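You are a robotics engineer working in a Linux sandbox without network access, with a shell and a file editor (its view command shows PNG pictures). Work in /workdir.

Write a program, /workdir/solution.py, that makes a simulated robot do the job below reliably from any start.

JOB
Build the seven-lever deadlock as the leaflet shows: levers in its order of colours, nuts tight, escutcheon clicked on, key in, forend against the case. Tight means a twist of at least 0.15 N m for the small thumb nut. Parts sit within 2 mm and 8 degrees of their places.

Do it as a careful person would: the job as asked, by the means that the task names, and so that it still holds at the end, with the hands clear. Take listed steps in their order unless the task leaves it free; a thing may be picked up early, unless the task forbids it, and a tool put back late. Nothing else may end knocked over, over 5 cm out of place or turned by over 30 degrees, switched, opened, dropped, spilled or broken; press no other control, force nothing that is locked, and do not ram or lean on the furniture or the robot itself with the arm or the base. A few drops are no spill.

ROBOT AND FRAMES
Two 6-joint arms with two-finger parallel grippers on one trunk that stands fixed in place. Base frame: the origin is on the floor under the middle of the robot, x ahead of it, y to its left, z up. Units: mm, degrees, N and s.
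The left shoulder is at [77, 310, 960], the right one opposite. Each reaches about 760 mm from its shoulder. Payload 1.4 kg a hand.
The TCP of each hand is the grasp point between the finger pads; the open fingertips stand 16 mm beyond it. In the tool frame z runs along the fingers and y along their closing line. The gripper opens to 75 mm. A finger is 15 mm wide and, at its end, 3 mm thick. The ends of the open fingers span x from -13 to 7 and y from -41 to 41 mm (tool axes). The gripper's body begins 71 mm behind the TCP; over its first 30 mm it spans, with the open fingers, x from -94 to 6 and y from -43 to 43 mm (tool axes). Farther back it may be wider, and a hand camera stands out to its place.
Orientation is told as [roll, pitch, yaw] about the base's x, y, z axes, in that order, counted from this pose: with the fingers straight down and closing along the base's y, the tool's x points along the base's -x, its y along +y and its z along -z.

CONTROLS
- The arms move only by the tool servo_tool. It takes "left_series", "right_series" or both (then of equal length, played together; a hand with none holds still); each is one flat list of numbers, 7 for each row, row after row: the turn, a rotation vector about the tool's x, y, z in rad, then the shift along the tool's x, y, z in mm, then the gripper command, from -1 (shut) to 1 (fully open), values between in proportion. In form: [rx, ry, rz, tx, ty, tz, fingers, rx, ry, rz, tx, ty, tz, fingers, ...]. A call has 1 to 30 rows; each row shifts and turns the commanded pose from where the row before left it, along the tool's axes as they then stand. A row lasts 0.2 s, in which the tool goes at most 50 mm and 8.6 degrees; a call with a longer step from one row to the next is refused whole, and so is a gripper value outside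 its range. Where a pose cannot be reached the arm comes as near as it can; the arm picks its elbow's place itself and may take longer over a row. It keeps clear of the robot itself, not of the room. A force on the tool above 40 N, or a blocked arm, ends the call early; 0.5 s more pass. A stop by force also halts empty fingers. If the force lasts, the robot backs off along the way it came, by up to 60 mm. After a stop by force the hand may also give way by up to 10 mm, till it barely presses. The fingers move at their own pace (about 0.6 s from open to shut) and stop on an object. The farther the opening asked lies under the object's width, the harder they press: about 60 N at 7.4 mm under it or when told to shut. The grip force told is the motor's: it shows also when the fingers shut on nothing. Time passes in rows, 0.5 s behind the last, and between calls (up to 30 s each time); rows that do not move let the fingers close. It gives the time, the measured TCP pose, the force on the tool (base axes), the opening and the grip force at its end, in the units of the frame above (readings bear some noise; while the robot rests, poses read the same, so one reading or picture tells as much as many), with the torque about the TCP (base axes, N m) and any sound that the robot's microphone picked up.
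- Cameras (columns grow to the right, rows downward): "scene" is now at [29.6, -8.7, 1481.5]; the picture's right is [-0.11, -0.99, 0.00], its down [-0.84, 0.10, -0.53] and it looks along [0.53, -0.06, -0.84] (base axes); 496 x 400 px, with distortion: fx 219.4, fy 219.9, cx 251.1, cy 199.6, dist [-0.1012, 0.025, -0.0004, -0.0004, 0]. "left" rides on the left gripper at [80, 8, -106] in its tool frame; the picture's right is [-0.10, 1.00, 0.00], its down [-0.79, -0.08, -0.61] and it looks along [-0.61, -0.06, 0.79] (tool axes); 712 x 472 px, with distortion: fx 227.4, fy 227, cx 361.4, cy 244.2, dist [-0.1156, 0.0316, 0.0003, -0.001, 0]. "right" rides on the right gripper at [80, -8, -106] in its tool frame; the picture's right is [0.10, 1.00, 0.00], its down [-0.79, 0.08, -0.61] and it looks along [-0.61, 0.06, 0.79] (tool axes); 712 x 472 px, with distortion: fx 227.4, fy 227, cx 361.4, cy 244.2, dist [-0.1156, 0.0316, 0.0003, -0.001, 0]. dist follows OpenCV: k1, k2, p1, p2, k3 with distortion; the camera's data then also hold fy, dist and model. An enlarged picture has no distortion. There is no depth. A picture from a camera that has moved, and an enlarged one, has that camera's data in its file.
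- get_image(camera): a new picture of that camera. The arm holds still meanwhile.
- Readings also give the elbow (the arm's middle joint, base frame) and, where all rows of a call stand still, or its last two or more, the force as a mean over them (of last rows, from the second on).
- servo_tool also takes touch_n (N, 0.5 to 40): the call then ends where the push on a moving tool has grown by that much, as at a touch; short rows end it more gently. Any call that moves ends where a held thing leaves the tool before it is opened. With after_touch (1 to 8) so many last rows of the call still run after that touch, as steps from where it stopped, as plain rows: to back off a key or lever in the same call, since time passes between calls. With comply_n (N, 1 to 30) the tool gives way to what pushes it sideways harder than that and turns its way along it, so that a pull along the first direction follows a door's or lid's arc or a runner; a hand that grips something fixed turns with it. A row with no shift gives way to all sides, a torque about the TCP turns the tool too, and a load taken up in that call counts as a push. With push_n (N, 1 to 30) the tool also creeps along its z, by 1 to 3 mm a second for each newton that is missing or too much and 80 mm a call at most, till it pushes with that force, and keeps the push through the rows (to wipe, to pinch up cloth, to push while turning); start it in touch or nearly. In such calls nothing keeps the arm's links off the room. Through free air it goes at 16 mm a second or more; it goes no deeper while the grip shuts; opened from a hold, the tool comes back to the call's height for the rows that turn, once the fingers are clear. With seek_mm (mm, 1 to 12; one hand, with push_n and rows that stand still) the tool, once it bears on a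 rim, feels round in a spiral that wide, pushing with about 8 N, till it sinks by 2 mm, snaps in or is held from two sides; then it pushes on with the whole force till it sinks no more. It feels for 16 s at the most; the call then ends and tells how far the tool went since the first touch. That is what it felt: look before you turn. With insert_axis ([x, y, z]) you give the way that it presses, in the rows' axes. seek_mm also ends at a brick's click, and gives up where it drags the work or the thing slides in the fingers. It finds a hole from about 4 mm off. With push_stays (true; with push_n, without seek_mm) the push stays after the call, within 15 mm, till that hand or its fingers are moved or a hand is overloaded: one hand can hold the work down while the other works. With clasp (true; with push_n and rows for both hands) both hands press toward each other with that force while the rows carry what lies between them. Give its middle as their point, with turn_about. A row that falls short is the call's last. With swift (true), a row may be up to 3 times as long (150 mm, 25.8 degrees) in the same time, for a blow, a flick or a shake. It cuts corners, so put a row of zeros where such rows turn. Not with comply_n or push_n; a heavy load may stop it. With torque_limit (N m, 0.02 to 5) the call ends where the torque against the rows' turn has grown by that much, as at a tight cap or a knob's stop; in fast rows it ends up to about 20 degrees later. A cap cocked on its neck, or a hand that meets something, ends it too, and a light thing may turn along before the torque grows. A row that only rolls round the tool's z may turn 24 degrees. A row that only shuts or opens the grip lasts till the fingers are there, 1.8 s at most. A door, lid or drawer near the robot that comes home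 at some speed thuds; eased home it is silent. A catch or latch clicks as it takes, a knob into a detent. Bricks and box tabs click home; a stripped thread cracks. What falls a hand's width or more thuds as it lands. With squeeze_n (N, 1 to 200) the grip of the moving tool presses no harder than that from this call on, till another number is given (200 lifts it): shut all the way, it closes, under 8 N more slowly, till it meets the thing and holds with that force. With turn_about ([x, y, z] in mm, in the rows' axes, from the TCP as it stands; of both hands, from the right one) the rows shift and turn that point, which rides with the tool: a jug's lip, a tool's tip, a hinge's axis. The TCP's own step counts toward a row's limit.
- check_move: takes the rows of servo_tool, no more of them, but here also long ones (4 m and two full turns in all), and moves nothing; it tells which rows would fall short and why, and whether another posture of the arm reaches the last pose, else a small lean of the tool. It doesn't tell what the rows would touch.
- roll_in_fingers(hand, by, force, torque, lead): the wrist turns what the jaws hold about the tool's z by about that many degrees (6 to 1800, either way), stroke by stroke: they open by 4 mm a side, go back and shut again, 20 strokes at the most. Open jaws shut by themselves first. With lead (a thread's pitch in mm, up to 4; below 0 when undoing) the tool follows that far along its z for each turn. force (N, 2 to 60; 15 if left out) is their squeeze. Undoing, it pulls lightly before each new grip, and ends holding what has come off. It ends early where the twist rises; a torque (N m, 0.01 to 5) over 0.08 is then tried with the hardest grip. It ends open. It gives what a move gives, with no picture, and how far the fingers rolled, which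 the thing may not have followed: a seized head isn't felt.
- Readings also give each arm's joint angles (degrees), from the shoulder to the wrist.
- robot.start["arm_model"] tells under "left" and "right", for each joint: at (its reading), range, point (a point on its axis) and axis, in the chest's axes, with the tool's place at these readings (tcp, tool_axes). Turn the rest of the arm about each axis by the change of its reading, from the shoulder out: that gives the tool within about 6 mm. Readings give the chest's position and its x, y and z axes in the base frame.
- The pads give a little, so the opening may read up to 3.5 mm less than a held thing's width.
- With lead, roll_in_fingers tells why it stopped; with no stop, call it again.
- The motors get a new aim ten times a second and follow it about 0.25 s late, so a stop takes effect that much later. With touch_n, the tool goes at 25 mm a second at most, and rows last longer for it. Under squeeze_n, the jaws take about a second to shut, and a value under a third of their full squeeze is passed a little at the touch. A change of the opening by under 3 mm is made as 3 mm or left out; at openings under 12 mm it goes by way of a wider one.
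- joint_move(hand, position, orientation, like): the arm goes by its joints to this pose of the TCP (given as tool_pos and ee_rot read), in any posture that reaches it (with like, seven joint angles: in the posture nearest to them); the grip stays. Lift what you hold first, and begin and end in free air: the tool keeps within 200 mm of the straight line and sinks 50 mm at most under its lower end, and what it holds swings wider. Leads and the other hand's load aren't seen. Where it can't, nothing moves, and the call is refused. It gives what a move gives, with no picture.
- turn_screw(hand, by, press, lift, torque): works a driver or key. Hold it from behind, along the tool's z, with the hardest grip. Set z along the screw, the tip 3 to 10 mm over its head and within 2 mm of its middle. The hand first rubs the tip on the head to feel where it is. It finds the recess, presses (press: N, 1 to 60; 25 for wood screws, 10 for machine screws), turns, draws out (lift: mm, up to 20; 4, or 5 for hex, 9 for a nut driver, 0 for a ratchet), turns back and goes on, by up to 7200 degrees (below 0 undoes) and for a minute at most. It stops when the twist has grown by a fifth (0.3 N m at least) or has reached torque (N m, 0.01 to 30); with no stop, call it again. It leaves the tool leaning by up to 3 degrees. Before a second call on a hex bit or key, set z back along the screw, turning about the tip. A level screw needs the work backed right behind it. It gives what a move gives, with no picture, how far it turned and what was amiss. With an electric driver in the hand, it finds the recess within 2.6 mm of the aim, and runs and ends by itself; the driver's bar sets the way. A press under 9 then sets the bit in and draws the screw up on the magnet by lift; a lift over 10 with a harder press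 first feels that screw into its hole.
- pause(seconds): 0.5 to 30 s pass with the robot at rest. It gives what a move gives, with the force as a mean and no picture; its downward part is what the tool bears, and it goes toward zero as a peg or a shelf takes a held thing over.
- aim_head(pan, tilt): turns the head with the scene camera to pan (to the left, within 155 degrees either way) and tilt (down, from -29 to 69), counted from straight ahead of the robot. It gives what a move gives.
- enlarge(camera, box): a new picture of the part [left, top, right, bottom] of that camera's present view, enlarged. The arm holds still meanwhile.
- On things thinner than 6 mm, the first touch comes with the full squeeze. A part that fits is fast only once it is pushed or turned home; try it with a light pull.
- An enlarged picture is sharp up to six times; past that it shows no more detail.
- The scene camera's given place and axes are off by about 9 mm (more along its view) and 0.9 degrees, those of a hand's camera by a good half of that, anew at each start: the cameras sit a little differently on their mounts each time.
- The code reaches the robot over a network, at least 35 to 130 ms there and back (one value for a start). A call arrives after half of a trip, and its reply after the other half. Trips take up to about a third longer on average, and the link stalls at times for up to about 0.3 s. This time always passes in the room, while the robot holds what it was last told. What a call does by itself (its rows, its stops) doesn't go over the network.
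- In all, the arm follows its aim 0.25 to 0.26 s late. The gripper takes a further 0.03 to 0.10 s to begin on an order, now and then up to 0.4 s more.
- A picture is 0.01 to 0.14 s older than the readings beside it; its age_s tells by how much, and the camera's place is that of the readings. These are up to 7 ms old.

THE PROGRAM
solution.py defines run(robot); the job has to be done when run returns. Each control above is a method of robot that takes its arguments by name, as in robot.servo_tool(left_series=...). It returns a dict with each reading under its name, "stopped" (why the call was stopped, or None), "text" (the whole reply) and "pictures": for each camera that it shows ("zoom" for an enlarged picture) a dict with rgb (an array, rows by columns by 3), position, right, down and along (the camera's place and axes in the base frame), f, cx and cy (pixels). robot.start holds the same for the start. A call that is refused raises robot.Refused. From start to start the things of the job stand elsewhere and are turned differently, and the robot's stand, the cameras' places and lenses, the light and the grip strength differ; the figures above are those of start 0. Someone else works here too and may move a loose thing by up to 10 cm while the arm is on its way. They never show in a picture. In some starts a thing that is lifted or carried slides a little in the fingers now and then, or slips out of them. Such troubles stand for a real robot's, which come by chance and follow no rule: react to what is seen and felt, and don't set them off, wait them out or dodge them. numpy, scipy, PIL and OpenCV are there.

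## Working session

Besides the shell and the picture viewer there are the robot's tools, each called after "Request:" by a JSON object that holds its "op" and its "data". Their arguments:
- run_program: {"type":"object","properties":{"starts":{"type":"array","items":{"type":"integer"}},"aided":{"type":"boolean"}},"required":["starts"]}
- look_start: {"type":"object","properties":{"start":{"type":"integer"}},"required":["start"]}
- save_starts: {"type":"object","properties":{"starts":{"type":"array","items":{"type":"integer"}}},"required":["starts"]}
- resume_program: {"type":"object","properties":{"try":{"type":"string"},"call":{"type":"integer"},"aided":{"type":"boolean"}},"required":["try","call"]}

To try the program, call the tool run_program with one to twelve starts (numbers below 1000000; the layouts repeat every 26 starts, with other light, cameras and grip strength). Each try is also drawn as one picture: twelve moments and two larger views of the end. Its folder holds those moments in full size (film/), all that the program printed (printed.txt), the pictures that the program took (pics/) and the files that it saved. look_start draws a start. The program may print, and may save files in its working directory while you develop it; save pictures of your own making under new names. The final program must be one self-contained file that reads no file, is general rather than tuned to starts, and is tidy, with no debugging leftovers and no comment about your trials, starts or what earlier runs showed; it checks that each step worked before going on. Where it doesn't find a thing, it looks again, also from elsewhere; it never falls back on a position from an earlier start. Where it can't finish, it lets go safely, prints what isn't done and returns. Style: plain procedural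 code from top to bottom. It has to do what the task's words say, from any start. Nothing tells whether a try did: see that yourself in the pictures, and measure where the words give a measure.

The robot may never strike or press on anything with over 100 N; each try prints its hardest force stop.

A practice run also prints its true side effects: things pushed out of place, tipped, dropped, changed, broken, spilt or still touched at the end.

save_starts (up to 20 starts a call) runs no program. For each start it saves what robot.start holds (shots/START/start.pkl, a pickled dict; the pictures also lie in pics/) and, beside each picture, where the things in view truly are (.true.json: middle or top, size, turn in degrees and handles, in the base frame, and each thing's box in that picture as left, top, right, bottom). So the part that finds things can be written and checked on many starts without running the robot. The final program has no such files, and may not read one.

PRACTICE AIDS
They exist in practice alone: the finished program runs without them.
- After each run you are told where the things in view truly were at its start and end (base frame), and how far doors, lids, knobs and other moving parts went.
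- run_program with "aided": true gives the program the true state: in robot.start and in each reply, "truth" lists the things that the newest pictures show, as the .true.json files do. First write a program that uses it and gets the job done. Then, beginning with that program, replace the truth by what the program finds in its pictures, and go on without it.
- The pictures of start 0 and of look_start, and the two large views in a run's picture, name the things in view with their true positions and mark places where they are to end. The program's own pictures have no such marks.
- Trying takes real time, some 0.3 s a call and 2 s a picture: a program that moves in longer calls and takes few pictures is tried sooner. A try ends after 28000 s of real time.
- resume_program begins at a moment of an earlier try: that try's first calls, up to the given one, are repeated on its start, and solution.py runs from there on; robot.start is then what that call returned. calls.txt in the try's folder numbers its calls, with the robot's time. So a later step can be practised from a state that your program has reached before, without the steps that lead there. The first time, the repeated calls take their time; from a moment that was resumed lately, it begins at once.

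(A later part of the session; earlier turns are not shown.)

Request:
{"op": "run_program", "data": {"starts": [20,21,22,24,25,104,105,106,107,108,109,110]}}

```text
start 20: the program ran to its end; ended at 1742 s after 697 calls; force stops 0; side effects: none; picture: runs/064_start20/film.png
truly, at the start (base frame, mm): deadlock slide middle [269.0, -291.0, 751.0], turned 107.0 degrees; key guide middle [394.0, -354.0, 751.0], turned -170.0 degrees; deadlock lever middle [300.0, 33.0, 759.0], turned 164.0 degrees; deadlock lever middle [471.0, 237.0, 759.0], turned -161.0 degrees; deadlock lever middle [337.0, 143.0, 759.0], turned 163.0 degrees; deadlock lever middle [514.0, 129.0, 759.0], turned -156.0 degrees; deadlock lever middle [282.0, -22.0, 759.0], turned 159.0 degrees; deadlock lever middle [319.0, 88.0, 759.0], turned 163.0 degrees; deadlock lever middle [493.0, 183.0, 759.0], turned -156.0 degrees; deadlock cover middle [294.0, -148.0, 760.0], turned -127.0 degrees; deadlock key middle [555.0, -295.0, 781.0], turned -124.0 degrees; deadlock forend middle [620.0, -391.0, 763.0], turned -84.0 degrees; small thumb nut middle [441.0, -167.0, 745.0], turned -149.0 degrees; small thumb nut middle [423.0, -465.0, 745.0], turned -152.0 degrees; keyhole escutcheon middle [388.0, -205.0, 746.0], turned -99.0 degrees; long lever rest middle [309.0, 61.0, 749.0], turned -108.0 degrees
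truly, at the end (base frame, mm): deadlock slide middle [445.0, -68.0, 776.0], turned -90.0 degrees; key guide middle [420.0, -51.0, 776.0], turned -90.0 degrees; deadlock lever middle [446.0, -46.0, 770.0], turned -88.0 degrees; deadlock lever middle [444.0, -46.0, 783.0], turned -91.0 degrees; deadlock lever middle [446.0, -46.0, 775.0], turned -89.0 degrees; deadlock lever middle [445.0, -46.0, 778.0], turned -89.0 degrees; deadlock lever middle [445.0, -46.0, 780.0], turned -89.0 degrees; deadlock lever middle [446.0, -46.0, 773.0], turned -88.0 degrees; deadlock lever middle [445.0, -46.0, 786.0], turned -91.0 degrees; deadlock cover middle [435.0, -55.0, 790.0], turned -90.0 degrees; deadlock key middle [424.0, -51.0, 800.0], turned -90.0 degrees; deadlock forend middle [434.0, -107.0, 774.0], turned -90.0 degrees; small thumb nut middle [419.0, -91.0, 798.0], turned 97.0 degrees; small thumb nut middle [418.0, -16.0, 798.0], turned 136.0 degrees; keyhole escutcheon middle [420.0, -51.0, 794.0], turned -91.0 degrees; latch plate middle [335.0, -711.0, 760.0], turned 3.0 degrees
The deadlock is built.

start 21: the program ran to its end; ended at 1989 s after 770 calls; force stops 0; side effects: none; picture: runs/064_start21/film.png
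truly, at the start (base frame, mm): deadlock slide middle [328.0, 54.0, 751.0], turned -26.0 degrees; key guide middle [521.0, -63.0, 751.0], turned 169.0 degrees; deadlock lever middle [310.0, 229.0, 759.0], turned 168.0 degrees; deadlock lever middle [533.0, 359.0, 759.0], turned 147.0 degrees; deadlock lever middle [338.0, 342.0, 759.0], turned 167.0 degrees; deadlock lever middle [476.0, 258.0, 759.0], turned 152.0 degrees; deadlock lever middle [296.0, 173.0, 759.0], turned 163.0 degrees; deadlock lever middle [324.0, 285.0, 759.0], turned 167.0 degrees; deadlock lever middle [505.0, 308.0, 759.0], turned 152.0 degrees; deadlock cover middle [441.0, -24.0, 760.0], turned -76.0 degrees; deadlock key middle [618.0, -129.0, 781.0], turned -97.0 degrees; deadlock forend middle [674.0, -233.0, 763.0], turned -72.0 degrees; small thumb nut middle [552.0, -168.0, 745.0], turned -114.0 degrees; small thumb nut middle [350.0, -168.0, 745.0], turned -82.0 degrees; keyhole escutcheon middle [478.0, -154.0, 746.0], turned 66.0 degrees; latch plate middle [385.0, -561.0, 760.0], turned 3.0 degrees
truly, at the end (base frame, mm): deadlock slide middle [495.0, 82.0, 776.0], turned -91.0 degrees; key guide middle [470.0, 99.0, 776.0], turned -90.0 degrees; deadlock lever middle [495.0, 104.0, 770.0], turned -90.0 degrees; deadlock lever middle [495.0, 104.0, 783.0], turned -90.0 degrees; deadlock lever middle [495.0, 104.0, 775.0], turned -90.0 degrees; deadlock lever middle [495.0, 104.0, 778.0], turned -90.0 degrees; deadlock lever middle [496.0, 104.0, 780.0], turned -88.0 degrees; deadlock lever middle [495.0, 104.0, 773.0], turned -90.0 degrees; deadlock lever middle [495.0, 104.0, 786.0], turned -90.0 degrees; deadlock cover middle [485.0, 95.0, 790.0], turned -90.0 degrees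; deadlock key middle [474.0, 99.0, 800.0], turned -90.0 degrees; deadlock forend middle [484.0, 43.0, 774.0], turned -90.0 degrees; small thumb nut middle [468.0, 134.0, 798.0], turned -89.0 degrees; small thumb nut middle [469.0, 59.0, 798.0], turned 156.0 degrees; keyhole escutcheon middle [470.0, 99.0, 794.0], turned -92.0 degrees; latch plate middle [385.0, -561.0, 760.0], turned 3.0 degrees
The deadlock is built.

start 22: the program ran to its end; ended at 1665 s after 682 calls; force stops 0; side effects: none; picture: runs/064_start22/film.png
truly, at the start (base frame, mm): deadlock slide middle [484.0, -106.0, 751.0], turned -137.0 degrees; key guide middle [284.0, -146.0, 751.0], turned -156.0 degrees; deadlock lever middle [235.0, 71.0, 759.0], turned -166.0 degrees; deadlock lever middle [415.0, 200.0, 759.0], turned 167.0 degrees; deadlock lever middle [211.0, 185.0, 759.0], turned -167.0 degrees; deadlock lever middle [395.0, 86.0, 759.0], turned 172.0 degrees; deadlock lever middle [247.0, 14.0, 759.0], turned -171.0 degrees; deadlock lever middle [223.0, 128.0, 759.0], turned -167.0 degrees; deadlock lever middle [405.0, 143.0, 759.0], turned 172.0 degrees; deadlock cover middle [253.0, -237.0, 760.0], turned -125.0 degrees; deadlock key middle [510.0, -285.0, 781.0], turned -80.0 degrees; deadlock forend middle [475.0, -414.0, 763.0], turned -95.0 degrees; small thumb nut middle [419.0, -264.0, 745.0], turned -110.0 degrees; small thumb nut middle [379.0, -452.0, 745.0], turned -155.0 degrees; keyhole escutcheon middle [439.0, -341.0, 746.0], turned 125.0 degrees; long lever rest middle [229.0, 100.0, 749.0], turned -78.0 degrees
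truly, at the end (base frame, mm): deadlock slide middle [395.0, -68.0, 776.0], turned -90.0 degrees; key guide middle [370.0, -51.0, 776.0], turned -90.0 degrees; deadlock lever middle [395.0, -46.0, 770.0], turned -90.0 degrees; deadlock lever middle [395.0, -46.0, 783.0], turned -90.0 degrees; deadlock lever middle [395.0, -46.0, 775.0], turned -90.0 degrees; deadlock lever middle [395.0, -46.0, 778.0], turned -90.0 degrees; deadlock lever middle [395.0, -46.0, 780.0], turned -90.0 degrees; deadlock lever middle [395.0, -46.0, 773.0], turned -90.0 degrees; deadlock lever middle [395.0, -46.0, 786.0], turned -90.0 degrees; deadlock cover middle [385.0, -55.0, 790.0], turned -90.0 degrees; deadlock key middle [373.0, -51.0, 800.0], turned -90.0 degrees; deadlock forend middle [384.0, -107.0, 774.0], turned -90.0 degrees; small thumb nut middle [369.0, -91.0, 798.0], turned 139.0 degrees; small thumb nut middle [368.0, -16.0, 798.0], turned 152.0 degrees; keyhole escutcheon middle [370.0, -51.0, 794.0], turned -91.0 degrees; forend stand middle [475.0, -413.0, 747.0], turned -95.0 degrees
The deadlock is built.

start 24: the program ran to its end; ended at 1558 s after 648 calls; force stops 0; side effects: none; picture: runs/064_start24/film.png
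truly, at the start (base frame, mm): deadlock slide middle [271.0, -121.0, 751.0], turned -123.0 degrees; key guide middle [297.0, -19.0, 751.0], turned -31.0 degrees; deadlock lever middle [321.0, 209.0, 759.0], turned -177.0 degrees; deadlock lever middle [448.0, 375.0, 759.0], turned 163.0 degrees; deadlock lever middle [318.0, 325.0, 759.0], turned -178.0 degrees; deadlock lever middle [420.0, 262.0, 759.0], turned 168.0 degrees; deadlock lever middle [322.0, 151.0, 759.0], turned 178.0 degrees; deadlock lever middle [319.0, 267.0, 759.0], turned -178.0 degrees; deadlock lever middle [434.0, 318.0, 759.0], turned 168.0 degrees; deadlock cover middle [503.0, -125.0, 760.0], turned -85.0 degrees; deadlock forend middle [590.0, -254.0, 763.0], turned -117.0 degrees; small thumb nut middle [436.0, -149.0, 745.0], turned 24.0 degrees; small thumb nut middle [331.0, -306.0, 745.0], turned 64.0 degrees; keyhole escutcheon middle [453.0, -248.0, 746.0], turned -153.0 degrees; long lever rest middle [320.0, 238.0, 749.0], turned -89.0 degrees; latch plate middle [335.0, -611.0, 760.0], turned 3.0 degrees
truly, at the end (base frame, mm): deadlock slide middle [445.0, 32.0, 776.0], turned -91.0 degrees; key guide middle [420.0, 49.0, 776.0], turned -90.0 degrees; deadlock lever middle [446.0, 54.0, 770.0], turned -88.0 degrees; deadlock lever middle [445.0, 54.0, 783.0], turned -92.0 degrees; deadlock lever middle [445.0, 54.0, 775.0], turned -90.0 degrees; deadlock lever middle [445.0, 54.0, 778.0], turned -90.0 degrees; deadlock lever middle [445.0, 54.0, 780.0], turned -90.0 degrees; deadlock lever middle [445.0, 54.0, 773.0], turned -90.0 degrees; deadlock lever middle [444.0, 54.0, 786.0], turned -91.0 degrees; deadlock cover middle [435.0, 45.0, 790.0], turned -90.0 degrees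; deadlock key middle [424.0, 49.0, 800.0], turned -90.0 degrees; deadlock forend middle [435.0, -7.0, 775.0], turned -90.0 degrees; small thumb nut middle [418.0, 84.0, 798.0], turned 49.0 degrees; small thumb nut middle [419.0, 9.0, 798.0], turned -6.0 degrees; keyhole escutcheon middle [420.0, 49.0, 794.0], turned -90.0 degrees; latch plate middle [335.0, -611.0, 760.0], turned 3.0 degrees
The deadlock is built.

start 25: the program ran to its end; ended at 1713 s after 686 calls; force stops 0; side effects: none; picture: runs/064_start25/film.png
truly, at the start (base frame, mm): deadlock slide middle [269.0, -129.0, 751.0], turned 145.0 degrees; key guide middle [206.0, -359.0, 751.0], turned 95.0 degrees; deadlock lever middle [257.0, 305.0, 759.0], turned -178.0 degrees; deadlock lever middle [479.0, 345.0, 759.0], turned 159.0 degrees; deadlock lever middle [256.0, 421.0, 759.0], turned -179.0 degrees; deadlock lever middle [443.0, 235.0, 759.0], turned 164.0 degrees; deadlock lever middle [257.0, 247.0, 759.0], turned 177.0 degrees; deadlock lever middle [257.0, 363.0, 759.0], turned -179.0 degrees; deadlock lever middle [461.0, 290.0, 759.0], turned 164.0 degrees; deadlock cover middle [398.0, -74.0, 760.0], turned -113.0 degrees; deadlock key middle [473.0, -209.0, 781.0], turned -114.0 degrees; deadlock forend middle [465.0, -314.0, 763.0], turned -71.0 degrees; small thumb nut middle [359.0, -203.0, 745.0], turned 63.0 degrees; small thumb nut middle [417.0, -394.0, 745.0], turned -62.0 degrees; keyhole escutcheon middle [270.0, -226.0, 746.0], turned 71.0 degrees; cover rest middle [398.0, -74.0, 749.0], turned -113.0 degrees
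truly, at the end (base frame, mm): deadlock slide middle [395.0, 31.0, 776.0], turned -90.0 degrees; key guide middle [370.0, 49.0, 776.0], turned -90.0 degrees; deadlock lever middle [395.0, 54.0, 770.0], turned -90.0 degrees; deadlock lever middle [395.0, 54.0, 783.0], turned -90.0 degrees; deadlock lever middle [395.0, 54.0, 775.0], turned -90.0 degrees; deadlock lever middle [395.0, 54.0, 778.0], turned -90.0 degrees; deadlock lever middle [395.0, 54.0, 780.0], turned -90.0 degrees; deadlock lever middle [395.0, 54.0, 773.0], turned -90.0 degrees; deadlock lever middle [395.0, 54.0, 786.0], turned -90.0 degrees; deadlock cover middle [386.0, 45.0, 790.0], turned -90.0 degrees; deadlock key middle [374.0, 49.0, 800.0], turned -90.0 degrees; deadlock forend middle [385.0, -7.0, 774.0], turned -90.0 degrees; small thumb nut middle [369.0, 9.0, 798.0], turned -48.0 degrees; small thumb nut middle [368.0, 84.0, 798.0], turned -130.0 degrees; keyhole escutcheon middle [371.0, 49.0, 794.0], turned -90.0 degrees; long lever rest middle [257.0, 334.0, 749.0], turned -90.0 degrees
The deadlock is built.

start 104: the program ran to its end; ended at 1769 s after 753 calls; force stops 0; side effects: none; picture: runs/064_start104/film.png
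truly, at the start (base frame, mm): deadlock slide middle [428.0, -296.0, 751.0], turned 108.0 degrees; key guide middle [450.0, -3.0, 751.0], turned -79.0 degrees; deadlock lever middle [428.0, 257.0, 759.0], turned -160.0 degrees; deadlock lever middle [596.0, 258.0, 759.0], turned 164.0 degrees; deadlock lever middle [391.0, 367.0, 759.0], turned -161.0 degrees; deadlock lever middle [571.0, 145.0, 759.0], turned 169.0 degrees; deadlock lever middle [446.0, 202.0, 759.0], turned -165.0 degrees; deadlock lever middle [409.0, 312.0, 759.0], turned -161.0 degrees; deadlock lever middle [583.0, 202.0, 759.0], turned 169.0 degrees; deadlock cover middle [416.0, -130.0, 760.0], turned -98.0 degrees; deadlock key middle [674.0, -136.0, 781.0], turned -68.0 degrees; deadlock forend middle [721.0, -309.0, 763.0], turned -73.0 degrees; small thumb nut middle [556.0, -249.0, 745.0], turned 98.0 degrees; small thumb nut middle [597.0, -337.0, 745.0], turned 122.0 degrees; keyhole escutcheon middle [504.0, -191.0, 746.0], turned 160.0 degrees; long lever rest middle [418.0, 284.0, 749.0], turned -72.0 degrees
truly, at the end (base frame, mm): deadlock slide middle [545.0, -19.0, 776.0], turned -90.0 degrees; key guide middle [520.0, -1.0, 776.0], turned -90.0 degrees; deadlock lever middle [545.0, 4.0, 770.0], turned -88.0 degrees; deadlock lever middle [545.0, 4.0, 783.0], turned -90.0 degrees; deadlock lever middle [546.0, 4.0, 775.0], turned -88.0 degrees; deadlock lever middle [545.0, 4.0, 778.0], turned -89.0 degrees; deadlock lever middle [545.0, 4.0, 780.0], turned -89.0 degrees; deadlock lever middle [546.0, 4.0, 773.0], turned -88.0 degrees; deadlock lever middle [545.0, 4.0, 786.0], turned -90.0 degrees; deadlock cover middle [535.0, -5.0, 790.0], turned -90.0 degrees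; deadlock key middle [524.0, -2.0, 800.0], turned -90.0 degrees; deadlock forend middle [535.0, -57.0, 774.0], turned -90.0 degrees; small thumb nut middle [518.0, 34.0, 798.0], turned 117.0 degrees; small thumb nut middle [519.0, -41.0, 798.0], turned 86.0 degrees; keyhole escutcheon middle [520.0, -1.0, 794.0], turned -90.0 degrees; long lever rest middle [418.0, 284.0, 749.0], turned -72.0 degrees
The deadlock is built.

start 105: the program ran to its end; ended at 1627 s after 670 calls; force stops 0; side effects: none; picture: runs/064_start105/film.png
truly, at the start (base frame, mm): deadlock slide middle [279.0, -35.0, 751.0], turned -115.0 degrees; key guide middle [322.0, -162.0, 751.0], turned -164.0 degrees; deadlock lever middle [257.0, 197.0, 759.0], turned 171.0 degrees; deadlock lever middle [400.0, 341.0, 759.0], turned 164.0 degrees; deadlock lever middle [280.0, 311.0, 759.0], turned 170.0 degrees; deadlock lever middle [373.0, 229.0, 759.0], turned 169.0 degrees; deadlock lever middle [246.0, 140.0, 759.0], turned 166.0 degrees; deadlock lever middle [269.0, 254.0, 759.0], turned 170.0 degrees; deadlock lever middle [386.0, 285.0, 759.0], turned 169.0 degrees; deadlock cover middle [379.0, -76.0, 760.0], turned -109.0 degrees; deadlock key middle [554.0, -136.0, 781.0], turned -64.0 degrees; deadlock forend middle [498.0, -259.0, 763.0], turned -82.0 degrees; small thumb nut middle [329.0, -246.0, 745.0], turned 129.0 degrees; small thumb nut middle [483.0, -407.0, 745.0], turned -75.0 degrees; keyhole escutcheon middle [378.0, -249.0, 746.0], turned -114.0 degrees; long lever rest middle [263.0, 225.0, 749.0], turned -101.0 degrees
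truly, at the end (base frame, mm): deadlock slide middle [395.0, 31.0, 776.0], turned -90.0 degrees; key guide middle [370.0, 49.0, 776.0], turned -90.0 degrees; deadlock lever middle [395.0, 54.0, 770.0], turned -90.0 degrees; deadlock lever middle [395.0, 54.0, 783.0], turned -90.0 degrees; deadlock lever middle [396.0, 54.0, 775.0], turned -88.0 degrees; deadlock lever middle [395.0, 54.0, 786.0], turned -90.0 degrees; deadlock lever middle [395.0, 54.0, 780.0], turned -90.0 degrees; deadlock lever middle [395.0, 54.0, 773.0], turned -90.0 degrees; deadlock lever middle [395.0, 54.0, 778.0], turned -90.0 degrees; deadlock cover middle [385.0, 45.0, 790.0], turned -90.0 degrees; deadlock key middle [374.0, 49.0, 800.0], turned -90.0 degrees; deadlock forend middle [385.0, -7.0, 774.0], turned -90.0 degrees; small thumb nut middle [369.0, 9.0, 798.0], turned 57.0 degrees; small thumb nut middle [368.0, 84.0, 798.0], turned -129.0 degrees; keyhole escutcheon middle [370.0, 49.0, 794.0], turned -90.0 degrees; latch plate middle [285.0, -611.0, 760.0], turned 3.0 degrees
The deadlock is built.

start 106: the program ran to its end; ended at 1732 s after 713 calls; force stops 0; side effects: none; picture: runs/064_start106/film.png
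truly, at the start (base frame, mm): deadlock slide middle [236.0, 73.0, 751.0], turned 13.0 degrees; key guide middle [347.0, -235.0, 751.0], turned 137.0 degrees; deadlock lever middle [267.0, 305.0, 759.0], turned -153.0 degrees; deadlock lever middle [421.0, 308.0, 759.0], turned 174.0 degrees; deadlock lever middle [217.0, 410.0, 759.0], turned -153.0 degrees; deadlock lever middle [415.0, 192.0, 759.0], turned 179.0 degrees; deadlock lever middle [292.0, 253.0, 759.0], turned -158.0 degrees; deadlock lever middle [242.0, 357.0, 759.0], turned -154.0 degrees; deadlock lever middle [418.0, 250.0, 759.0], turned 179.0 degrees; deadlock cover middle [373.0, -76.0, 760.0], turned -117.0 degrees; deadlock key middle [521.0, -131.0, 781.0], turned -72.0 degrees; deadlock forend middle [527.0, -318.0, 763.0], turned -80.0 degrees; small thumb nut middle [197.0, -199.0, 745.0], turned 19.0 degrees; small thumb nut middle [438.0, -309.0, 745.0], turned 43.0 degrees; keyhole escutcheon middle [281.0, -250.0, 746.0], turned 85.0 degrees; short lever rest middle [418.0, 250.0, 749.0], turned -93.0 degrees
truly, at the end (base frame, mm): deadlock slide middle [395.0, 31.0, 776.0], turned -90.0 degrees; key guide middle [370.0, 49.0, 776.0], turned -90.0 degrees; deadlock lever middle [395.0, 54.0, 770.0], turned -90.0 degrees; deadlock lever middle [395.0, 54.0, 783.0], turned -90.0 degrees; deadlock lever middle [395.0, 54.0, 775.0], turned -90.0 degrees; deadlock lever middle [395.0, 54.0, 778.0], turned -90.0 degrees; deadlock lever middle [395.0, 54.0, 780.0], turned -90.0 degrees; deadlock lever middle [395.0, 54.0, 773.0], turned -90.0 degrees; deadlock lever middle [395.0, 54.0, 786.0], turned -90.0 degrees; deadlock cover middle [385.0, 45.0, 790.0], turned -90.0 degrees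; deadlock key middle [372.0, 49.0, 800.0], turned -90.0 degrees; deadlock forend middle [385.0, -7.0, 774.0], turned -90.0 degrees; small thumb nut middle [369.0, 9.0, 798.0], turned -101.0 degrees; small thumb nut middle [368.0, 84.0, 798.0], turned -10.0 degrees; keyhole escutcheon middle [370.0, 49.0, 794.0], turned -90.0 degrees; long lever rest middle [254.0, 331.0, 749.0], turned -64.0 degrees
The deadlock is built.

start 107: the program ran to its end; ended at 1761 s after 733 calls; force stops 0; side effects: none; picture: runs/064_start107/film.png
truly, at the start (base frame, mm): deadlock slide middle [252.0, -254.0, 751.0], turned -143.0 degrees; key guide middle [512.0, -21.0, 751.0], turned 20.0 degrees; deadlock lever middle [219.0, 117.0, 759.0], turned 163.0 degrees; deadlock lever middle [459.0, 173.0, 759.0], turned -164.0 degrees; deadlock lever middle [257.0, 226.0, 759.0], turned 162.0 degrees; deadlock lever middle [496.0, 63.0, 759.0], turned -159.0 degrees; deadlock lever middle [200.0, 62.0, 759.0], turned 158.0 degrees; deadlock lever middle [238.0, 171.0, 759.0], turned 162.0 degrees; deadlock lever middle [478.0, 118.0, 759.0], turned -159.0 degrees; deadlock cover middle [270.0, -60.0, 760.0], turned -102.0 degrees; deadlock key middle [517.0, -208.0, 781.0], turned -73.0 degrees; deadlock forend middle [511.0, -364.0, 763.0], turned -69.0 degrees; small thumb nut middle [393.0, -309.0, 745.0], turned 62.0 degrees; small thumb nut middle [256.0, -362.0, 745.0], turned 96.0 degrees; keyhole escutcheon middle [380.0, -225.0, 746.0], turned 31.0 degrees; cover rest middle [270.0, -60.0, 749.0], turned -102.0 degrees
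truly, at the end (base frame, mm): deadlock slide middle [395.0, -19.0, 776.0], turned -90.0 degrees; key guide middle [370.0, -1.0, 776.0], turned -90.0 degrees; deadlock lever middle [395.0, 4.0, 770.0], turned -90.0 degrees; deadlock lever middle [394.0, 4.0, 783.0], turned -91.0 degrees; deadlock lever middle [394.0, 4.0, 775.0], turned -91.0 degrees; deadlock lever middle [395.0, 4.0, 778.0], turned -91.0 degrees; deadlock lever middle [395.0, 4.0, 780.0], turned -91.0 degrees; deadlock lever middle [395.0, 4.0, 773.0], turned -91.0 degrees; deadlock lever middle [395.0, 4.0, 786.0], turned -91.0 degrees; deadlock cover middle [385.0, -5.0, 790.0], turned -90.0 degrees; deadlock key middle [374.0, -1.0, 800.0], turned -89.0 degrees; deadlock forend middle [385.0, -57.0, 774.0], turned -90.0 degrees; small thumb nut middle [369.0, -41.0, 798.0], turned -30.0 degrees; small thumb nut middle [368.0, 34.0, 798.0], turned 0.0 degrees; keyhole escutcheon middle [370.0, -1.0, 794.0], turned -90.0 degrees; latch plate middle [285.0, -661.0, 760.0], turned 3.0 degrees
The deadlock is built.

start 108: the program crashed; ended at 950 s after 341 calls; force stops 0; side effects: none; picture: runs/064_start108/film.png
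truly, at the start (base frame, mm): deadlock slide middle [294.0, 26.0, 751.0], turned 102.0 degrees; key guide middle [453.0, -313.0, 751.0], turned 174.0 degrees; deadlock lever middle [365.0, 241.0, 759.0], turned 179.0 degrees; deadlock lever middle [513.0, 305.0, 759.0], turned -177.0 degrees; deadlock lever middle [371.0, 357.0, 759.0], turned 178.0 degrees; deadlock lever middle [526.0, 190.0, 759.0], turned -172.0 degrees; deadlock lever middle [362.0, 183.0, 759.0], turned 174.0 degrees; deadlock lever middle [368.0, 299.0, 759.0], turned 178.0 degrees; deadlock lever middle [520.0, 247.0, 759.0], turned -172.0 degrees; deadlock cover middle [344.0, -174.0, 760.0], turned -121.0 degrees; deadlock key middle [538.0, -81.0, 781.0], turned -104.0 degrees; deadlock forend middle [547.0, -292.0, 763.0], turned -98.0 degrees; small thumb nut middle [262.0, -148.0, 745.0], turned -124.0 degrees; small thumb nut middle [476.0, -383.0, 745.0], turned -64.0 degrees; keyhole escutcheon middle [373.0, -308.0, 746.0], turned -67.0 degrees; cover rest middle [344.0, -174.0, 749.0], turned -121.0 degrees
truly, at the end (base frame, mm): deadlock slide middle [445.0, -19.0, 776.0], turned -90.0 degrees; key guide middle [420.0, -1.0, 776.0], turned -90.0 degrees; deadlock lever middle [445.0, 4.0, 770.0], turned -90.0 degrees; deadlock lever middle [445.0, 4.0, 783.0], turned -90.0 degrees; deadlock lever middle [445.0, 4.0, 775.0], turned -90.0 degrees; deadlock lever middle [445.0, 4.0, 786.0], turned -89.0 degrees; deadlock lever middle [445.0, 4.0, 780.0], turned -90.0 degrees; deadlock lever middle [445.0, 4.0, 773.0], turned -90.0 degrees; deadlock lever middle [445.0, 4.0, 778.0], turned -90.0 degrees; deadlock cover middle [393.0, -109.0, 752.0], turned -113.0 degrees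; deadlock key middle [538.0, -81.0, 781.0], turned -104.0 degrees; deadlock forend middle [547.0, -292.0, 763.0], turned -98.0 degrees; small thumb nut middle [262.0, -148.0, 745.0], turned -124.0 degrees; small thumb nut middle [476.0, -383.0, 745.0], turned -64.0 degrees; keyhole escutcheon middle [373.0, -308.0, 746.0], turned -67.0 degrees; key stand middle [535.0, -80.0, 754.0], turned -104.0 degrees
Traceback (most recent call last):
  File "solution.py", line 2227, in install
    if not put_in(side, thing, plan.grip.width):
           ~~~~~~^^^^^^^^^^^^^^^^^^^^^^^^^^^^^^
  File "solution.py", line 2181, in put_in
    travel(side, shifted(hand_for(thing, thing.clear + 4), (0, 0, 6)))
    ~~~~~~^^^^^^^^^^^^^^^^^^^^^^^^^^^^^^^^^^^^^^^^^^^^^^^^^^^^^^^^^^^^
  File "solution.py", line 996, in travel
    go_over(side, T, margin)
    ~~~~~~~^^^^^^^^^^^^^^^^^
  File "solution.py", line 986, in go_over
    if glide(side, way_over(side, hand(side), T, margin)):
       ~~~~~^^^^^^^^^^^^^^^^^^^^^^^^^^^^^^^^^^^^^^^^^^^^^
  File "solution.py", line 736, in glide
    done = send(side, aims)
  File "solution.py", line 719, in send
    raise Slipped
<run_path>.Slipped

During handling of the above exception, another exception occurred:

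Traceback (most recent call last):
  File "solution.py", line 2407, in run
    install(to_do[0])
    ~~~~~~~^^^^^^^^^^
  File "solution.py", line 2236, in install
    if not after_slip(side, thing):
           ~~~~~~~~~~^^^^^^^^^^^^^
  File "solution.py", line 2202, in after_slip
    find_again(thing)
    ~~~~~~~~~~^^^^^^^
  File "solution.py", line 1513, in find_again
    fits = lying_fits(view, thing, centre, half, tilts, [thing.home, thing.pose])
  File "solution.py", line 1434, in lying_fits
    for T in scan(view, placed(looks(thing), rest), C @ W @ inv(rest) @ flat(z=z), 12, 6, hide, 2):
             ~~~~^^^^^^^^^^^^^^^^^^^^^^^^^^^^^^^^^^^^^^^^^^^^^^^^^^^^^^^^^^^^^^^^^^^^^^^^^^^^^^^^^
  File "solution.py", line 604, in scan
    pad = np.abs(np.concatenate(patterns)[:, 1:]).max(0)
                 ~~~~~~~~~~~~~~^^^^^^^^^^
ValueError: need at least one array to concatenate

start 109: the program ran to its end; ended at 1716 s after 702 calls; force stops 0; side effects: none; picture: runs/064_start109/film.png
truly, at the start (base frame, mm): deadlock slide middle [385.0, -352.0, 751.0], turned 12.0 degrees; key guide middle [311.0, 86.0, 751.0], turned 134.0 degrees; deadlock lever middle [318.0, 354.0, 759.0], turned 166.0 degrees; deadlock lever middle [500.0, 363.0, 759.0], turned 175.0 degrees; deadlock lever middle [350.0, 466.0, 759.0], turned 165.0 degrees; deadlock lever middle [496.0, 247.0, 759.0], turned 180.0 degrees; deadlock lever middle [301.0, 299.0, 759.0], turned 161.0 degrees; deadlock lever middle [334.0, 410.0, 759.0], turned 165.0 degrees; deadlock lever middle [498.0, 305.0, 759.0], turned 180.0 degrees; deadlock cover middle [343.0, -68.0, 760.0], turned -67.0 degrees; deadlock key middle [529.0, -42.0, 781.0], turned -58.0 degrees;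 deadlock forend middle [668.0, -199.0, 763.0], turned -80.0 degrees; small thumb nut middle [228.0, -173.0, 745.0], turned 20.0 degrees; small thumb nut middle [522.0, -254.0, 745.0], turned -120.0 degrees; keyhole escutcheon middle [401.0, -196.0, 746.0], turned -95.0 degrees; latch plate middle [335.0, -561.0, 760.0], turned 3.0 degrees
truly, at the end (base frame, mm): deadlock slide middle [445.0, 81.0, 776.0], turned -90.0 degrees; key guide middle [420.0, 99.0, 776.0], turned -90.0 degrees; deadlock lever middle [445.0, 104.0, 770.0], turned -90.0 degrees; deadlock lever middle [445.0, 104.0, 783.0], turned -90.0 degrees; deadlock lever middle [445.0, 104.0, 775.0], turned -90.0 degrees; deadlock lever middle [445.0, 104.0, 778.0], turned -90.0 degrees; deadlock lever middle [445.0, 104.0, 780.0], turned -89.0 degrees; deadlock lever middle [445.0, 104.0, 773.0], turned -90.0 degrees; deadlock lever middle [445.0, 104.0, 786.0], turned -91.0 degrees; deadlock cover middle [435.0, 95.0, 790.0], turned -90.0 degrees; deadlock key middle [423.0, 99.0, 800.0], turned -89.0 degrees; deadlock forend middle [435.0, 43.0, 774.0], turned -90.0 degrees; small thumb nut middle [419.0, 59.0, 798.0], turned 10.0 degrees; small thumb nut middle [418.0, 134.0, 798.0], turned -95.0 degrees; keyhole escutcheon middle [420.0, 99.0, 794.0], turned -90.0 degrees; long lever rest middle [326.0, 382.0, 749.0], turned -106.0 degrees
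The deadlock is built.

start 110: the program ran to its end; ended at 1785 s after 765 calls; force stops 0; side effects: none; picture: runs/064_start110/film.png
truly, at the start (base frame, mm): deadlock slide middle [378.0, -59.0, 751.0], turned 177.0 degrees; key guide middle [411.0, -152.0, 751.0], turned 67.0 degrees; deadlock lever middle [444.0, 153.0, 759.0], turned 178.0 degrees; deadlock lever middle [567.0, 252.0, 759.0], turned 179.0 degrees; deadlock lever middle [453.0, 269.0, 759.0], turned 177.0 degrees; deadlock lever middle [571.0, 136.0, 759.0], turned -176.0 degrees; deadlock lever middle [439.0, 96.0, 759.0], turned 173.0 degrees; deadlock lever middle [448.0, 211.0, 759.0], turned 177.0 degrees; deadlock lever middle [569.0, 194.0, 759.0], turned -176.0 degrees; deadlock cover middle [594.0, -179.0, 760.0], turned -104.0 degrees; deadlock key middle [664.0, -290.0, 781.0], turned -76.0 degrees; deadlock forend middle [639.0, -383.0, 763.0], turned -80.0 degrees; small thumb nut middle [436.0, -203.0, 745.0], turned 151.0 degrees; small thumb nut middle [491.0, -416.0, 745.0], turned -94.0 degrees; keyhole escutcheon middle [487.0, -193.0, 746.0], turned -112.0 degrees; latch plate middle [435.0, -711.0, 760.0], turned 3.0 degrees
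truly, at the end (base frame, mm): deadlock slide middle [545.0, -69.0, 776.0], turned -90.0 degrees; key guide middle [520.0, -51.0, 776.0], turned -90.0 degrees; deadlock lever middle [545.0, -46.0, 770.0], turned -91.0 degrees; deadlock lever middle [545.0, -46.0, 783.0], turned -90.0 degrees; deadlock lever middle [546.0, -46.0, 775.0], turned -88.0 degrees; deadlock lever middle [546.0, -46.0, 778.0], turned -88.0 degrees; deadlock lever middle [545.0, -46.0, 780.0], turned -89.0 degrees; deadlock lever middle [546.0, -46.0, 773.0], turned -88.0 degrees; deadlock lever middle [545.0, -46.0, 786.0], turned -90.0 degrees; deadlock cover middle [535.0, -55.0, 790.0], turned -91.0 degrees; deadlock key middle [522.0, -51.0, 800.0], turned -90.0 degrees; deadlock forend middle [535.0, -107.0, 774.0], turned -90.0 degrees; small thumb nut middle [519.0, -91.0, 798.0], turned -105.0 degrees; small thumb nut middle [518.0, -16.0, 798.0], turned -91.0 degrees; keyhole escutcheon middle [520.0, -51.0, 794.0], turned -90.0 degrees; latch plate middle [435.0, -711.0, 760.0], turned 3.0 degrees
The deadlock is built.
```

```bash
cd /workdir/dev; n=$(grep -n "^def find_missing" look.py | cut -d: -f1); m=$(grep -n "^def find_again" look.py | cut -d: -f1); sed -n "$n,$((m+45))p" look.py; tail -12 ../runs/064_start108/calls.txt; ls ../runs/064_start108/pics | tail -4; ls ../runs/064_start108/film
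```

```text
def find_missing():
    """Looks with the hands for the parts that the scene camera does not show."""
    views = search_views(None)
    while missing := [kind for kind, count in KIT.items() if len(of_kind(kind)) < count]:
        view, centre, half = next(views, (None, None, None))
        if centre is None:
            raise Stuck(f"the {missing[0]} is nowhere to be seen")
        if view:
            add_missing(view, centre, half)


def lying_fits(view, thing, centre, half, tilts, guesses=()):
    """The poses in which a loose part may lie within half of centre, on the top or perched on something, the likeliest first."""
    C, top, own = inv(view["pose"]), height_maps(thing)["tight"], surface(thing.shape["quads"], 3.0)
    twins, leaflet = [C @ t.pose for t in of_kind(thing.kind) if t is not thing], of_kind("leaflet")[0]
    hide = np.concatenate([screens(view, []), 0.2 * apply(C @ leaflet.pose, block(-218, 218, -3, 305, -1, 0)["quads"])])
    around = centre + np.mgrid[-1:1:41j, -1:1:41j, 0:1].reshape(3, -1).T * np.r_[np.ones(2) * half + 30, 0]
    highest = min(heights_at(top, around).max(), TABLE + RIM + COVER)

    def misleads(W):
        """Whether the pose is that of another part of the kind, or shows a lever edge on, like any straight edge."""
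        T = C @ W
        alike = [other for other in twins if thing.kind == "nut" or abs(T[:3, 0] @ other[:3, 0]) > 0.98]
        edge_on = thing.kind == "lever" and abs(T[:3, 2] @ T[:3, 3]) < 0.25 * np.linalg.norm(T[:3, 3])
        return edge_on or any(np.linalg.norm(T[:3, 3] * other[2, 3] / T[2, 3] - other[:3, 3]) < 6 for other in alike)

    def covered(W):
        return np.mean(heights_at(top, apply(W, own)) > TABLE)

    def fit(W, rest, may_perch=True):
        shape, L = placed(looks(thing), rest), C @ W @ inv(rest)
        for perched in {covered(W) > 0, covered(W) > 0.4} & {False, may_perch}:
            sway = 12 if perched else 1
            T, score = refine(view, shape, L, L, (sway, sway, 5, 5, 5, 6), hide)
            P, shown = view["pose"] @ T, len(outline(view, shape, T, hide)[0])
            borne = abs(headroom(top, apply(P @ rest, own))) < 11 if perched else abs(P[2, 3] - TABLE) < 11 and tilt_of(P) < 6
            if borne and score > least_score(thing) and shown_share(view, shape, T, hide) > 0.5 and not misleads(P @ rest):
                even = 1 if thing.kind == "cover" else evenness(view, shape, T, screens(view, near(P[:3, 3], thing)))
                worth = (score - 0.2 - 0.03 * perched) * np.sqrt(even * shown * T[2, 3] / view["f"])
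                if even > 0.4 and weakest_share(view, shape, T, hide) > 0.55 * score:
                    fits.append(SimpleNamespace(pose=P @ rest, score=score, perched=perched, worth=worth))

    fits = []
    for W, z in product(guesses, (-5, 0, 5)):
        rest = rest_of(SimpleNamespace(kind=thing.kind, pose=W))
        for T in scan(view, placed(looks(thing), rest), C @ W @ inv(rest) @ flat(z=z), 12, 6, hide, 2):
            fit(view["pose"] @ T @ rest, rest)
    rests = RESTS[thing.kind][thing.kind == "key":None if thing.sure or thing.kind != "lever" else 1]
    bare = blanked(view, screens(view, [t for t in S.things if t is not thing]))
    for rest in rests:
        for T in scan(bare, placed(looks(thing), rest), C @ flat(*centre[:2], TABLE), half, 180):
            fit(view["pose"] @ T @ rest, rest, False)
    for rest, tilt in product(rests, tilts):
        Q, may_perch = pose(R=rot((*tilt, 0))) @ rest, thing.kind == "lever" or is_squat(thing, rest)
        for height in np.arange(TABLE + 8 * any(tilt), highest + 8 if may_perch else TABLE + 1, 20 if any(tilt) else 17):
            poses = [view["pose"] @ T @ Q for T in scan(view, placed(looks(thing), Q), C @ flat(*centre[:2], height), half, 180, count=12)]
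            poses = [W for W in poses if abs(headroom(top, apply(W, own))) < 14 or height == TABLE and covered(W) < 0.4]
            for W in [W for W in poses if not misleads(W)][:3]:
                fit(W, rest, may_perch)
    return sorted(fits, key=lambda found: -found.worth)


def look_closely(thing, T):
    """A close view of a part that may lie at T, from another side than the last view; None where no hand can have one."""
    maps, spots, options = height_maps(), apply(T, surface(thing.shape["quads"], 5.0)), []
    middle, other_eye = middle_of(thing, T), eye(S.working or "scene")[:3, 3]
    quads = np.concatenate([shape["quads"] for shape in (ROBOT, *S.stands, *[placed(looks(t), t.pose) for t in near(middle, thing)])])
    for side, distance in product(SIGN, (55, 90, 220)):
        for q in viewpoints(side, middle, maps, distance):
            C = forward(side, q) @ S.arms[side].mount
            P = apply(inv(C), spots)
            P = P[~hidden(P, apply(inv(C), quads))]
            if len(P) > 3 and trunk_cost(side, forward(side, q), 75) < np.inf:
                a, b = (v / np.linalg.norm(v) for v in (C[:3, 3] - middle, other_eye - middle))
                area = cv2.contourArea(cv2.convexHull(np.float32(P[:, :2] / P[:, 2:])))
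                options.append((area * min(0.3 + np.linalg.norm(a - b), 0.8) * (1 + (side == S.working)), side, q))
    if not options:
        return None
    _, side, q = max(options, key=lambda option: option[0])
    S.arms[side].opening = 75.0
    travel(side, forward(side, q), 25)
    return look(side, corners(thing.shape, T, 30))


def confirm(thing, found):
    """Looks closely whether a lost part lies as it was found, and takes its pose where it does."""
    view, middle = look_closely(thing, found.pose), middle_of(thing, found.pose)
    if view is None:
        return False
    play = 2 if take_bearings(view, thing, middle) else 10
    fits = lying_fits(view, thing, middle, 20, TILTS[:1], [found.pose])
    if (fits or [found])[0].perched:
        fits = sorted(fits + lying_fits(view, thing, middle, 20, TILTS[1:]), key=lambda fit: -fit.worth)
    note("confirm", thing, found.pose, [(f.score, f.worth, f.pose) for f in fits[:2]])
    agreed = fits and max(gap(fits[0].pose, found.pose)) < 12
    if not fits or max(fits[0].score - 0.05, agreed * (fits[0].score + found.score) / 2) < least_score(thing) + 0.04:
        return False
    thing.pose, thing.perched, thing.missed = fits[0].pose, fits[0].perched, []
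    if thing.perched:
        thing.pose = shifted(thing.pose, (0, 0, -float_of(thing, thing.pose, play)))
    else:
        put_level(thing)
    return True


def put_level(thing):
    """Takes it that a part lies level on the bare top."""
    L = thing.pose @ inv(rest_of(thing))
    thing.pose, thing.perched, thing.missed = flat(*L[:2, 3], TABLE, yaw_of(L)) @ rest_of(thing), False, []


def find_again(thing):
    """Looks for a part that is not where it was: round that place, on the whole top, then everywhere from close by."""
    last, tried = middle_of(thing), []
    if thing.stand is not None:
        S.stands.append(placed(thing.stand, thing.pose))
        thing.home, thing.stand = thing.pose, None

    def tries_left(found):
        return 1 + (found.score > least_score(thing) + 0.2) - sum(np.linalg.norm(middle_of(thing, found.pose) - p) < 12 for p in tried)

    for view, centre, half in search_views(last):
        if view and view["name"] != "scene":
            take_bearings(view, thing, centre)
        for tilts, least in ((TILTS[:1], least_score(thing) + 0.1), (TILTS, 0)) if view else ():
            fits = lying_fits(view, thing, centre, half, tilts, [thing.home, thing.pose])
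            note("lying", thing, [(f.score, f.worth, f.pose) for f in fits[:3]])
            for _ in range(2):
                fits = [found for found in fits if found.score > least and tries_left(found) > 0]
                if fits:
                    if confirm(thing, fits[0]):
                        note("found again", thing, thing.pose, thing.perched)
                        return
                    tried.append(middle_of(thing, fits[0].pose))
    raise Stuck(f"the {thing.kind} is nowhere to be seen")


def held_pose():
    return hand(S.working) @ S.in_hand


def lock_shape():
    """The case with all that is built into it and shows, in the case's frame."""
    frame = inv(of_kind("case")[0].pose)
    return join(*[placed(t.shape, frame @ t.pose) for t in S.things if t.built and t.kind != "cover"])


def look_at_lock(side, seated=None):
    """Finds where the hand truly is from a picture of the lock; gives the view, or None where the lock does not show."""
    case = of_kind("case")[0]
    points = corners(SHAPES["case"], case.pose, (4, -8, 0))
    if S.held or seated:
        points = np.vstack([points, corners(S.held.shape, held_pose(), 6) if S.held else corners(seated.shape, seated.seat, 3)])
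    view = look(side, points)
    hide = screens(view, [t for t in near(case.pose[:3, 3]) if not t.built])
    if S.held:
        hide = np.concatenate([hide, apply(inv(view["pose"]) @ held_pose(), looks(S.held)["quads"])])
330 816.9 s enlarge
331 837.1 s servo_tool
332 837.2 s enlarge
333 870.1 s servo_tool
334 870.2 s enlarge
335 903.9 s servo_tool
336 905.0 s servo_tool
337 905.1 s enlarge
338 923.4 s servo_tool
339 923.5 s enlarge
340 949.9 s servo_tool
341 949.9 s enlarge
387_zoom.json
387_zoom.png
389_zoom.json
389_zoom.png
00_0s.png
01_27s.png
02_69s.png
03_104s.png
04_140s.png
05_207s.png
06_258s.png
07_364s.png
08_461s.png
09_583s.png
10_870s.png
11_950s.png
```

```bash
cd /workdir; python3 - <<EOF
import cv2,glob,numpy as np
fs=sorted(glob.glob('runs/064_start108/pics/*.png'))[-2:]
ims=[cv2.resize(cv2.imread(f),(712,472)) for f in fs]
cv2.imwrite('pics/m108.png',(255*(np.hstack(ims)/255.)**.7).astype(np.uint8))
EOF
```

```text
(no output)
```

View /workdir/pics/m108.png

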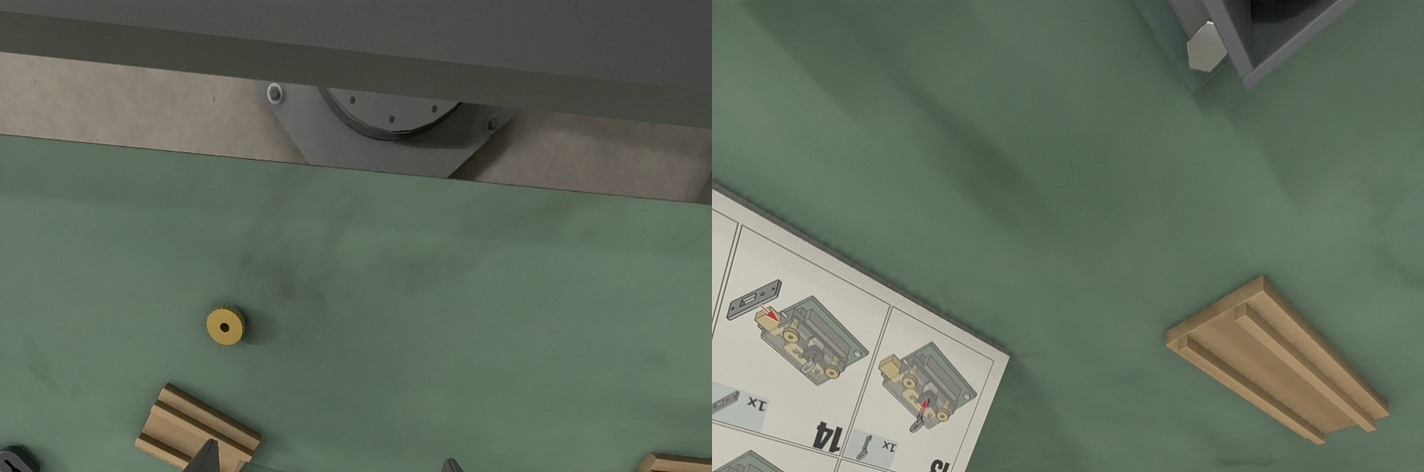

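```bash
cd /workdir; awk '$1>=280 && $1<=332' runs/064_start108/calls.txt | tr '\n' ';'; echo; ls runs/064_start108/pics/*.png | sed 's#.*/##' | tail -34 | tr '\n' ' '; python3 - <<EOF
import cv2,glob,numpy as np
fs=sorted(glob.glob('runs/064_start108/pics/*.png'))[-32:-2]
fs=[f for f in fs if cv2.imread(f).shape[1]>600][:12]
ims=[cv2.putText(cv2.resize(cv2.imread(f),(712,472)),f.split('/')[-1][:3],(10,30),0,1,(0,255,255),2) for f in fs]
ims+=[ims[0]*0]*(-len(ims)%3)
cv2.imwrite('pics/m108.png',(255*(np.vstack([np.hstack(ims[k:k+3]) for k in range(0,len(ims),3)])/255.)**.7).astype(np.uint8))
EOF
```

```text
280 594.5 s servo_tool;281 598.4 s servo_tool;282 599.8 s servo_tool;283 601.6 s servo_tool;284 601.7 s enlarge;285 605.3 s servo_tool;286 606.0 s servo_tool;287 607.3 s servo_tool;288 609.8 s servo_tool;289 611.1 s servo_tool;290 611.9 s joint_move;291 618.5 s servo_tool;292 620.5 s servo_tool;293 620.5 s enlarge;294 631.1 s servo_tool;295 632.1 s servo_tool;296 632.2 s enlarge;297 654.5 s servo_tool;298 654.5 s enlarge;299 671.0 s servo_tool;300 671.0 s enlarge;301 687.4 s servo_tool;302 687.4 s enlarge;303 687.5 s enlarge;304 687.6 s enlarge;305 687.6 s enlarge;306 687.7 s enlarge;307 687.7 s enlarge;308 687.8 s enlarge;309 687.9 s enlarge;310 687.9 s enlarge;311 688.0 s enlarge;312 688.0 s enlarge;313 688.1 s enlarge;314 688.1 s enlarge;315 688.2 s enlarge;316 688.3 s enlarge;317 723.4 s servo_tool;318 723.5 s enlarge;319 748.9 s servo_tool;320 751.4 s servo_tool;321 751.6 s enlarge;322 767.6 s servo_tool;323 767.7 s enlarge;324 779.1 s servo_tool;325 779.9 s servo_tool;326 779.9 s enlarge;327 799.1 s servo_tool;328 799.2 s enlarge;329 816.9 s servo_tool;330 816.9 s enlarge;331 837.1 s servo_tool;332 837.2 s enlarge;
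309_zoom.png 314_zoom.png 318_zoom.png 325_zoom.png 335_zoom.png 338_zoom.png 341_zoom.png 343_zoom.png 345_zoom.png 346_zoom.png 347_zoom.png 348_zoom.png 349_zoom.png 350_zoom.png 351_zoom.png 352_zoom.png 353_zoom.png 354_zoom.png 355_zoom.png 356_zoom.png 357_zoom.png 358_zoom.png 359_zoom.png 362_zoom.png 365_zoom.png 368_zoom.png 371_zoom.png 373_zoom.png 376_zoom.png 378_zoom.png 381_zoom.png 384_zoom.png 387_zoom.png 389_zoom.png 
```

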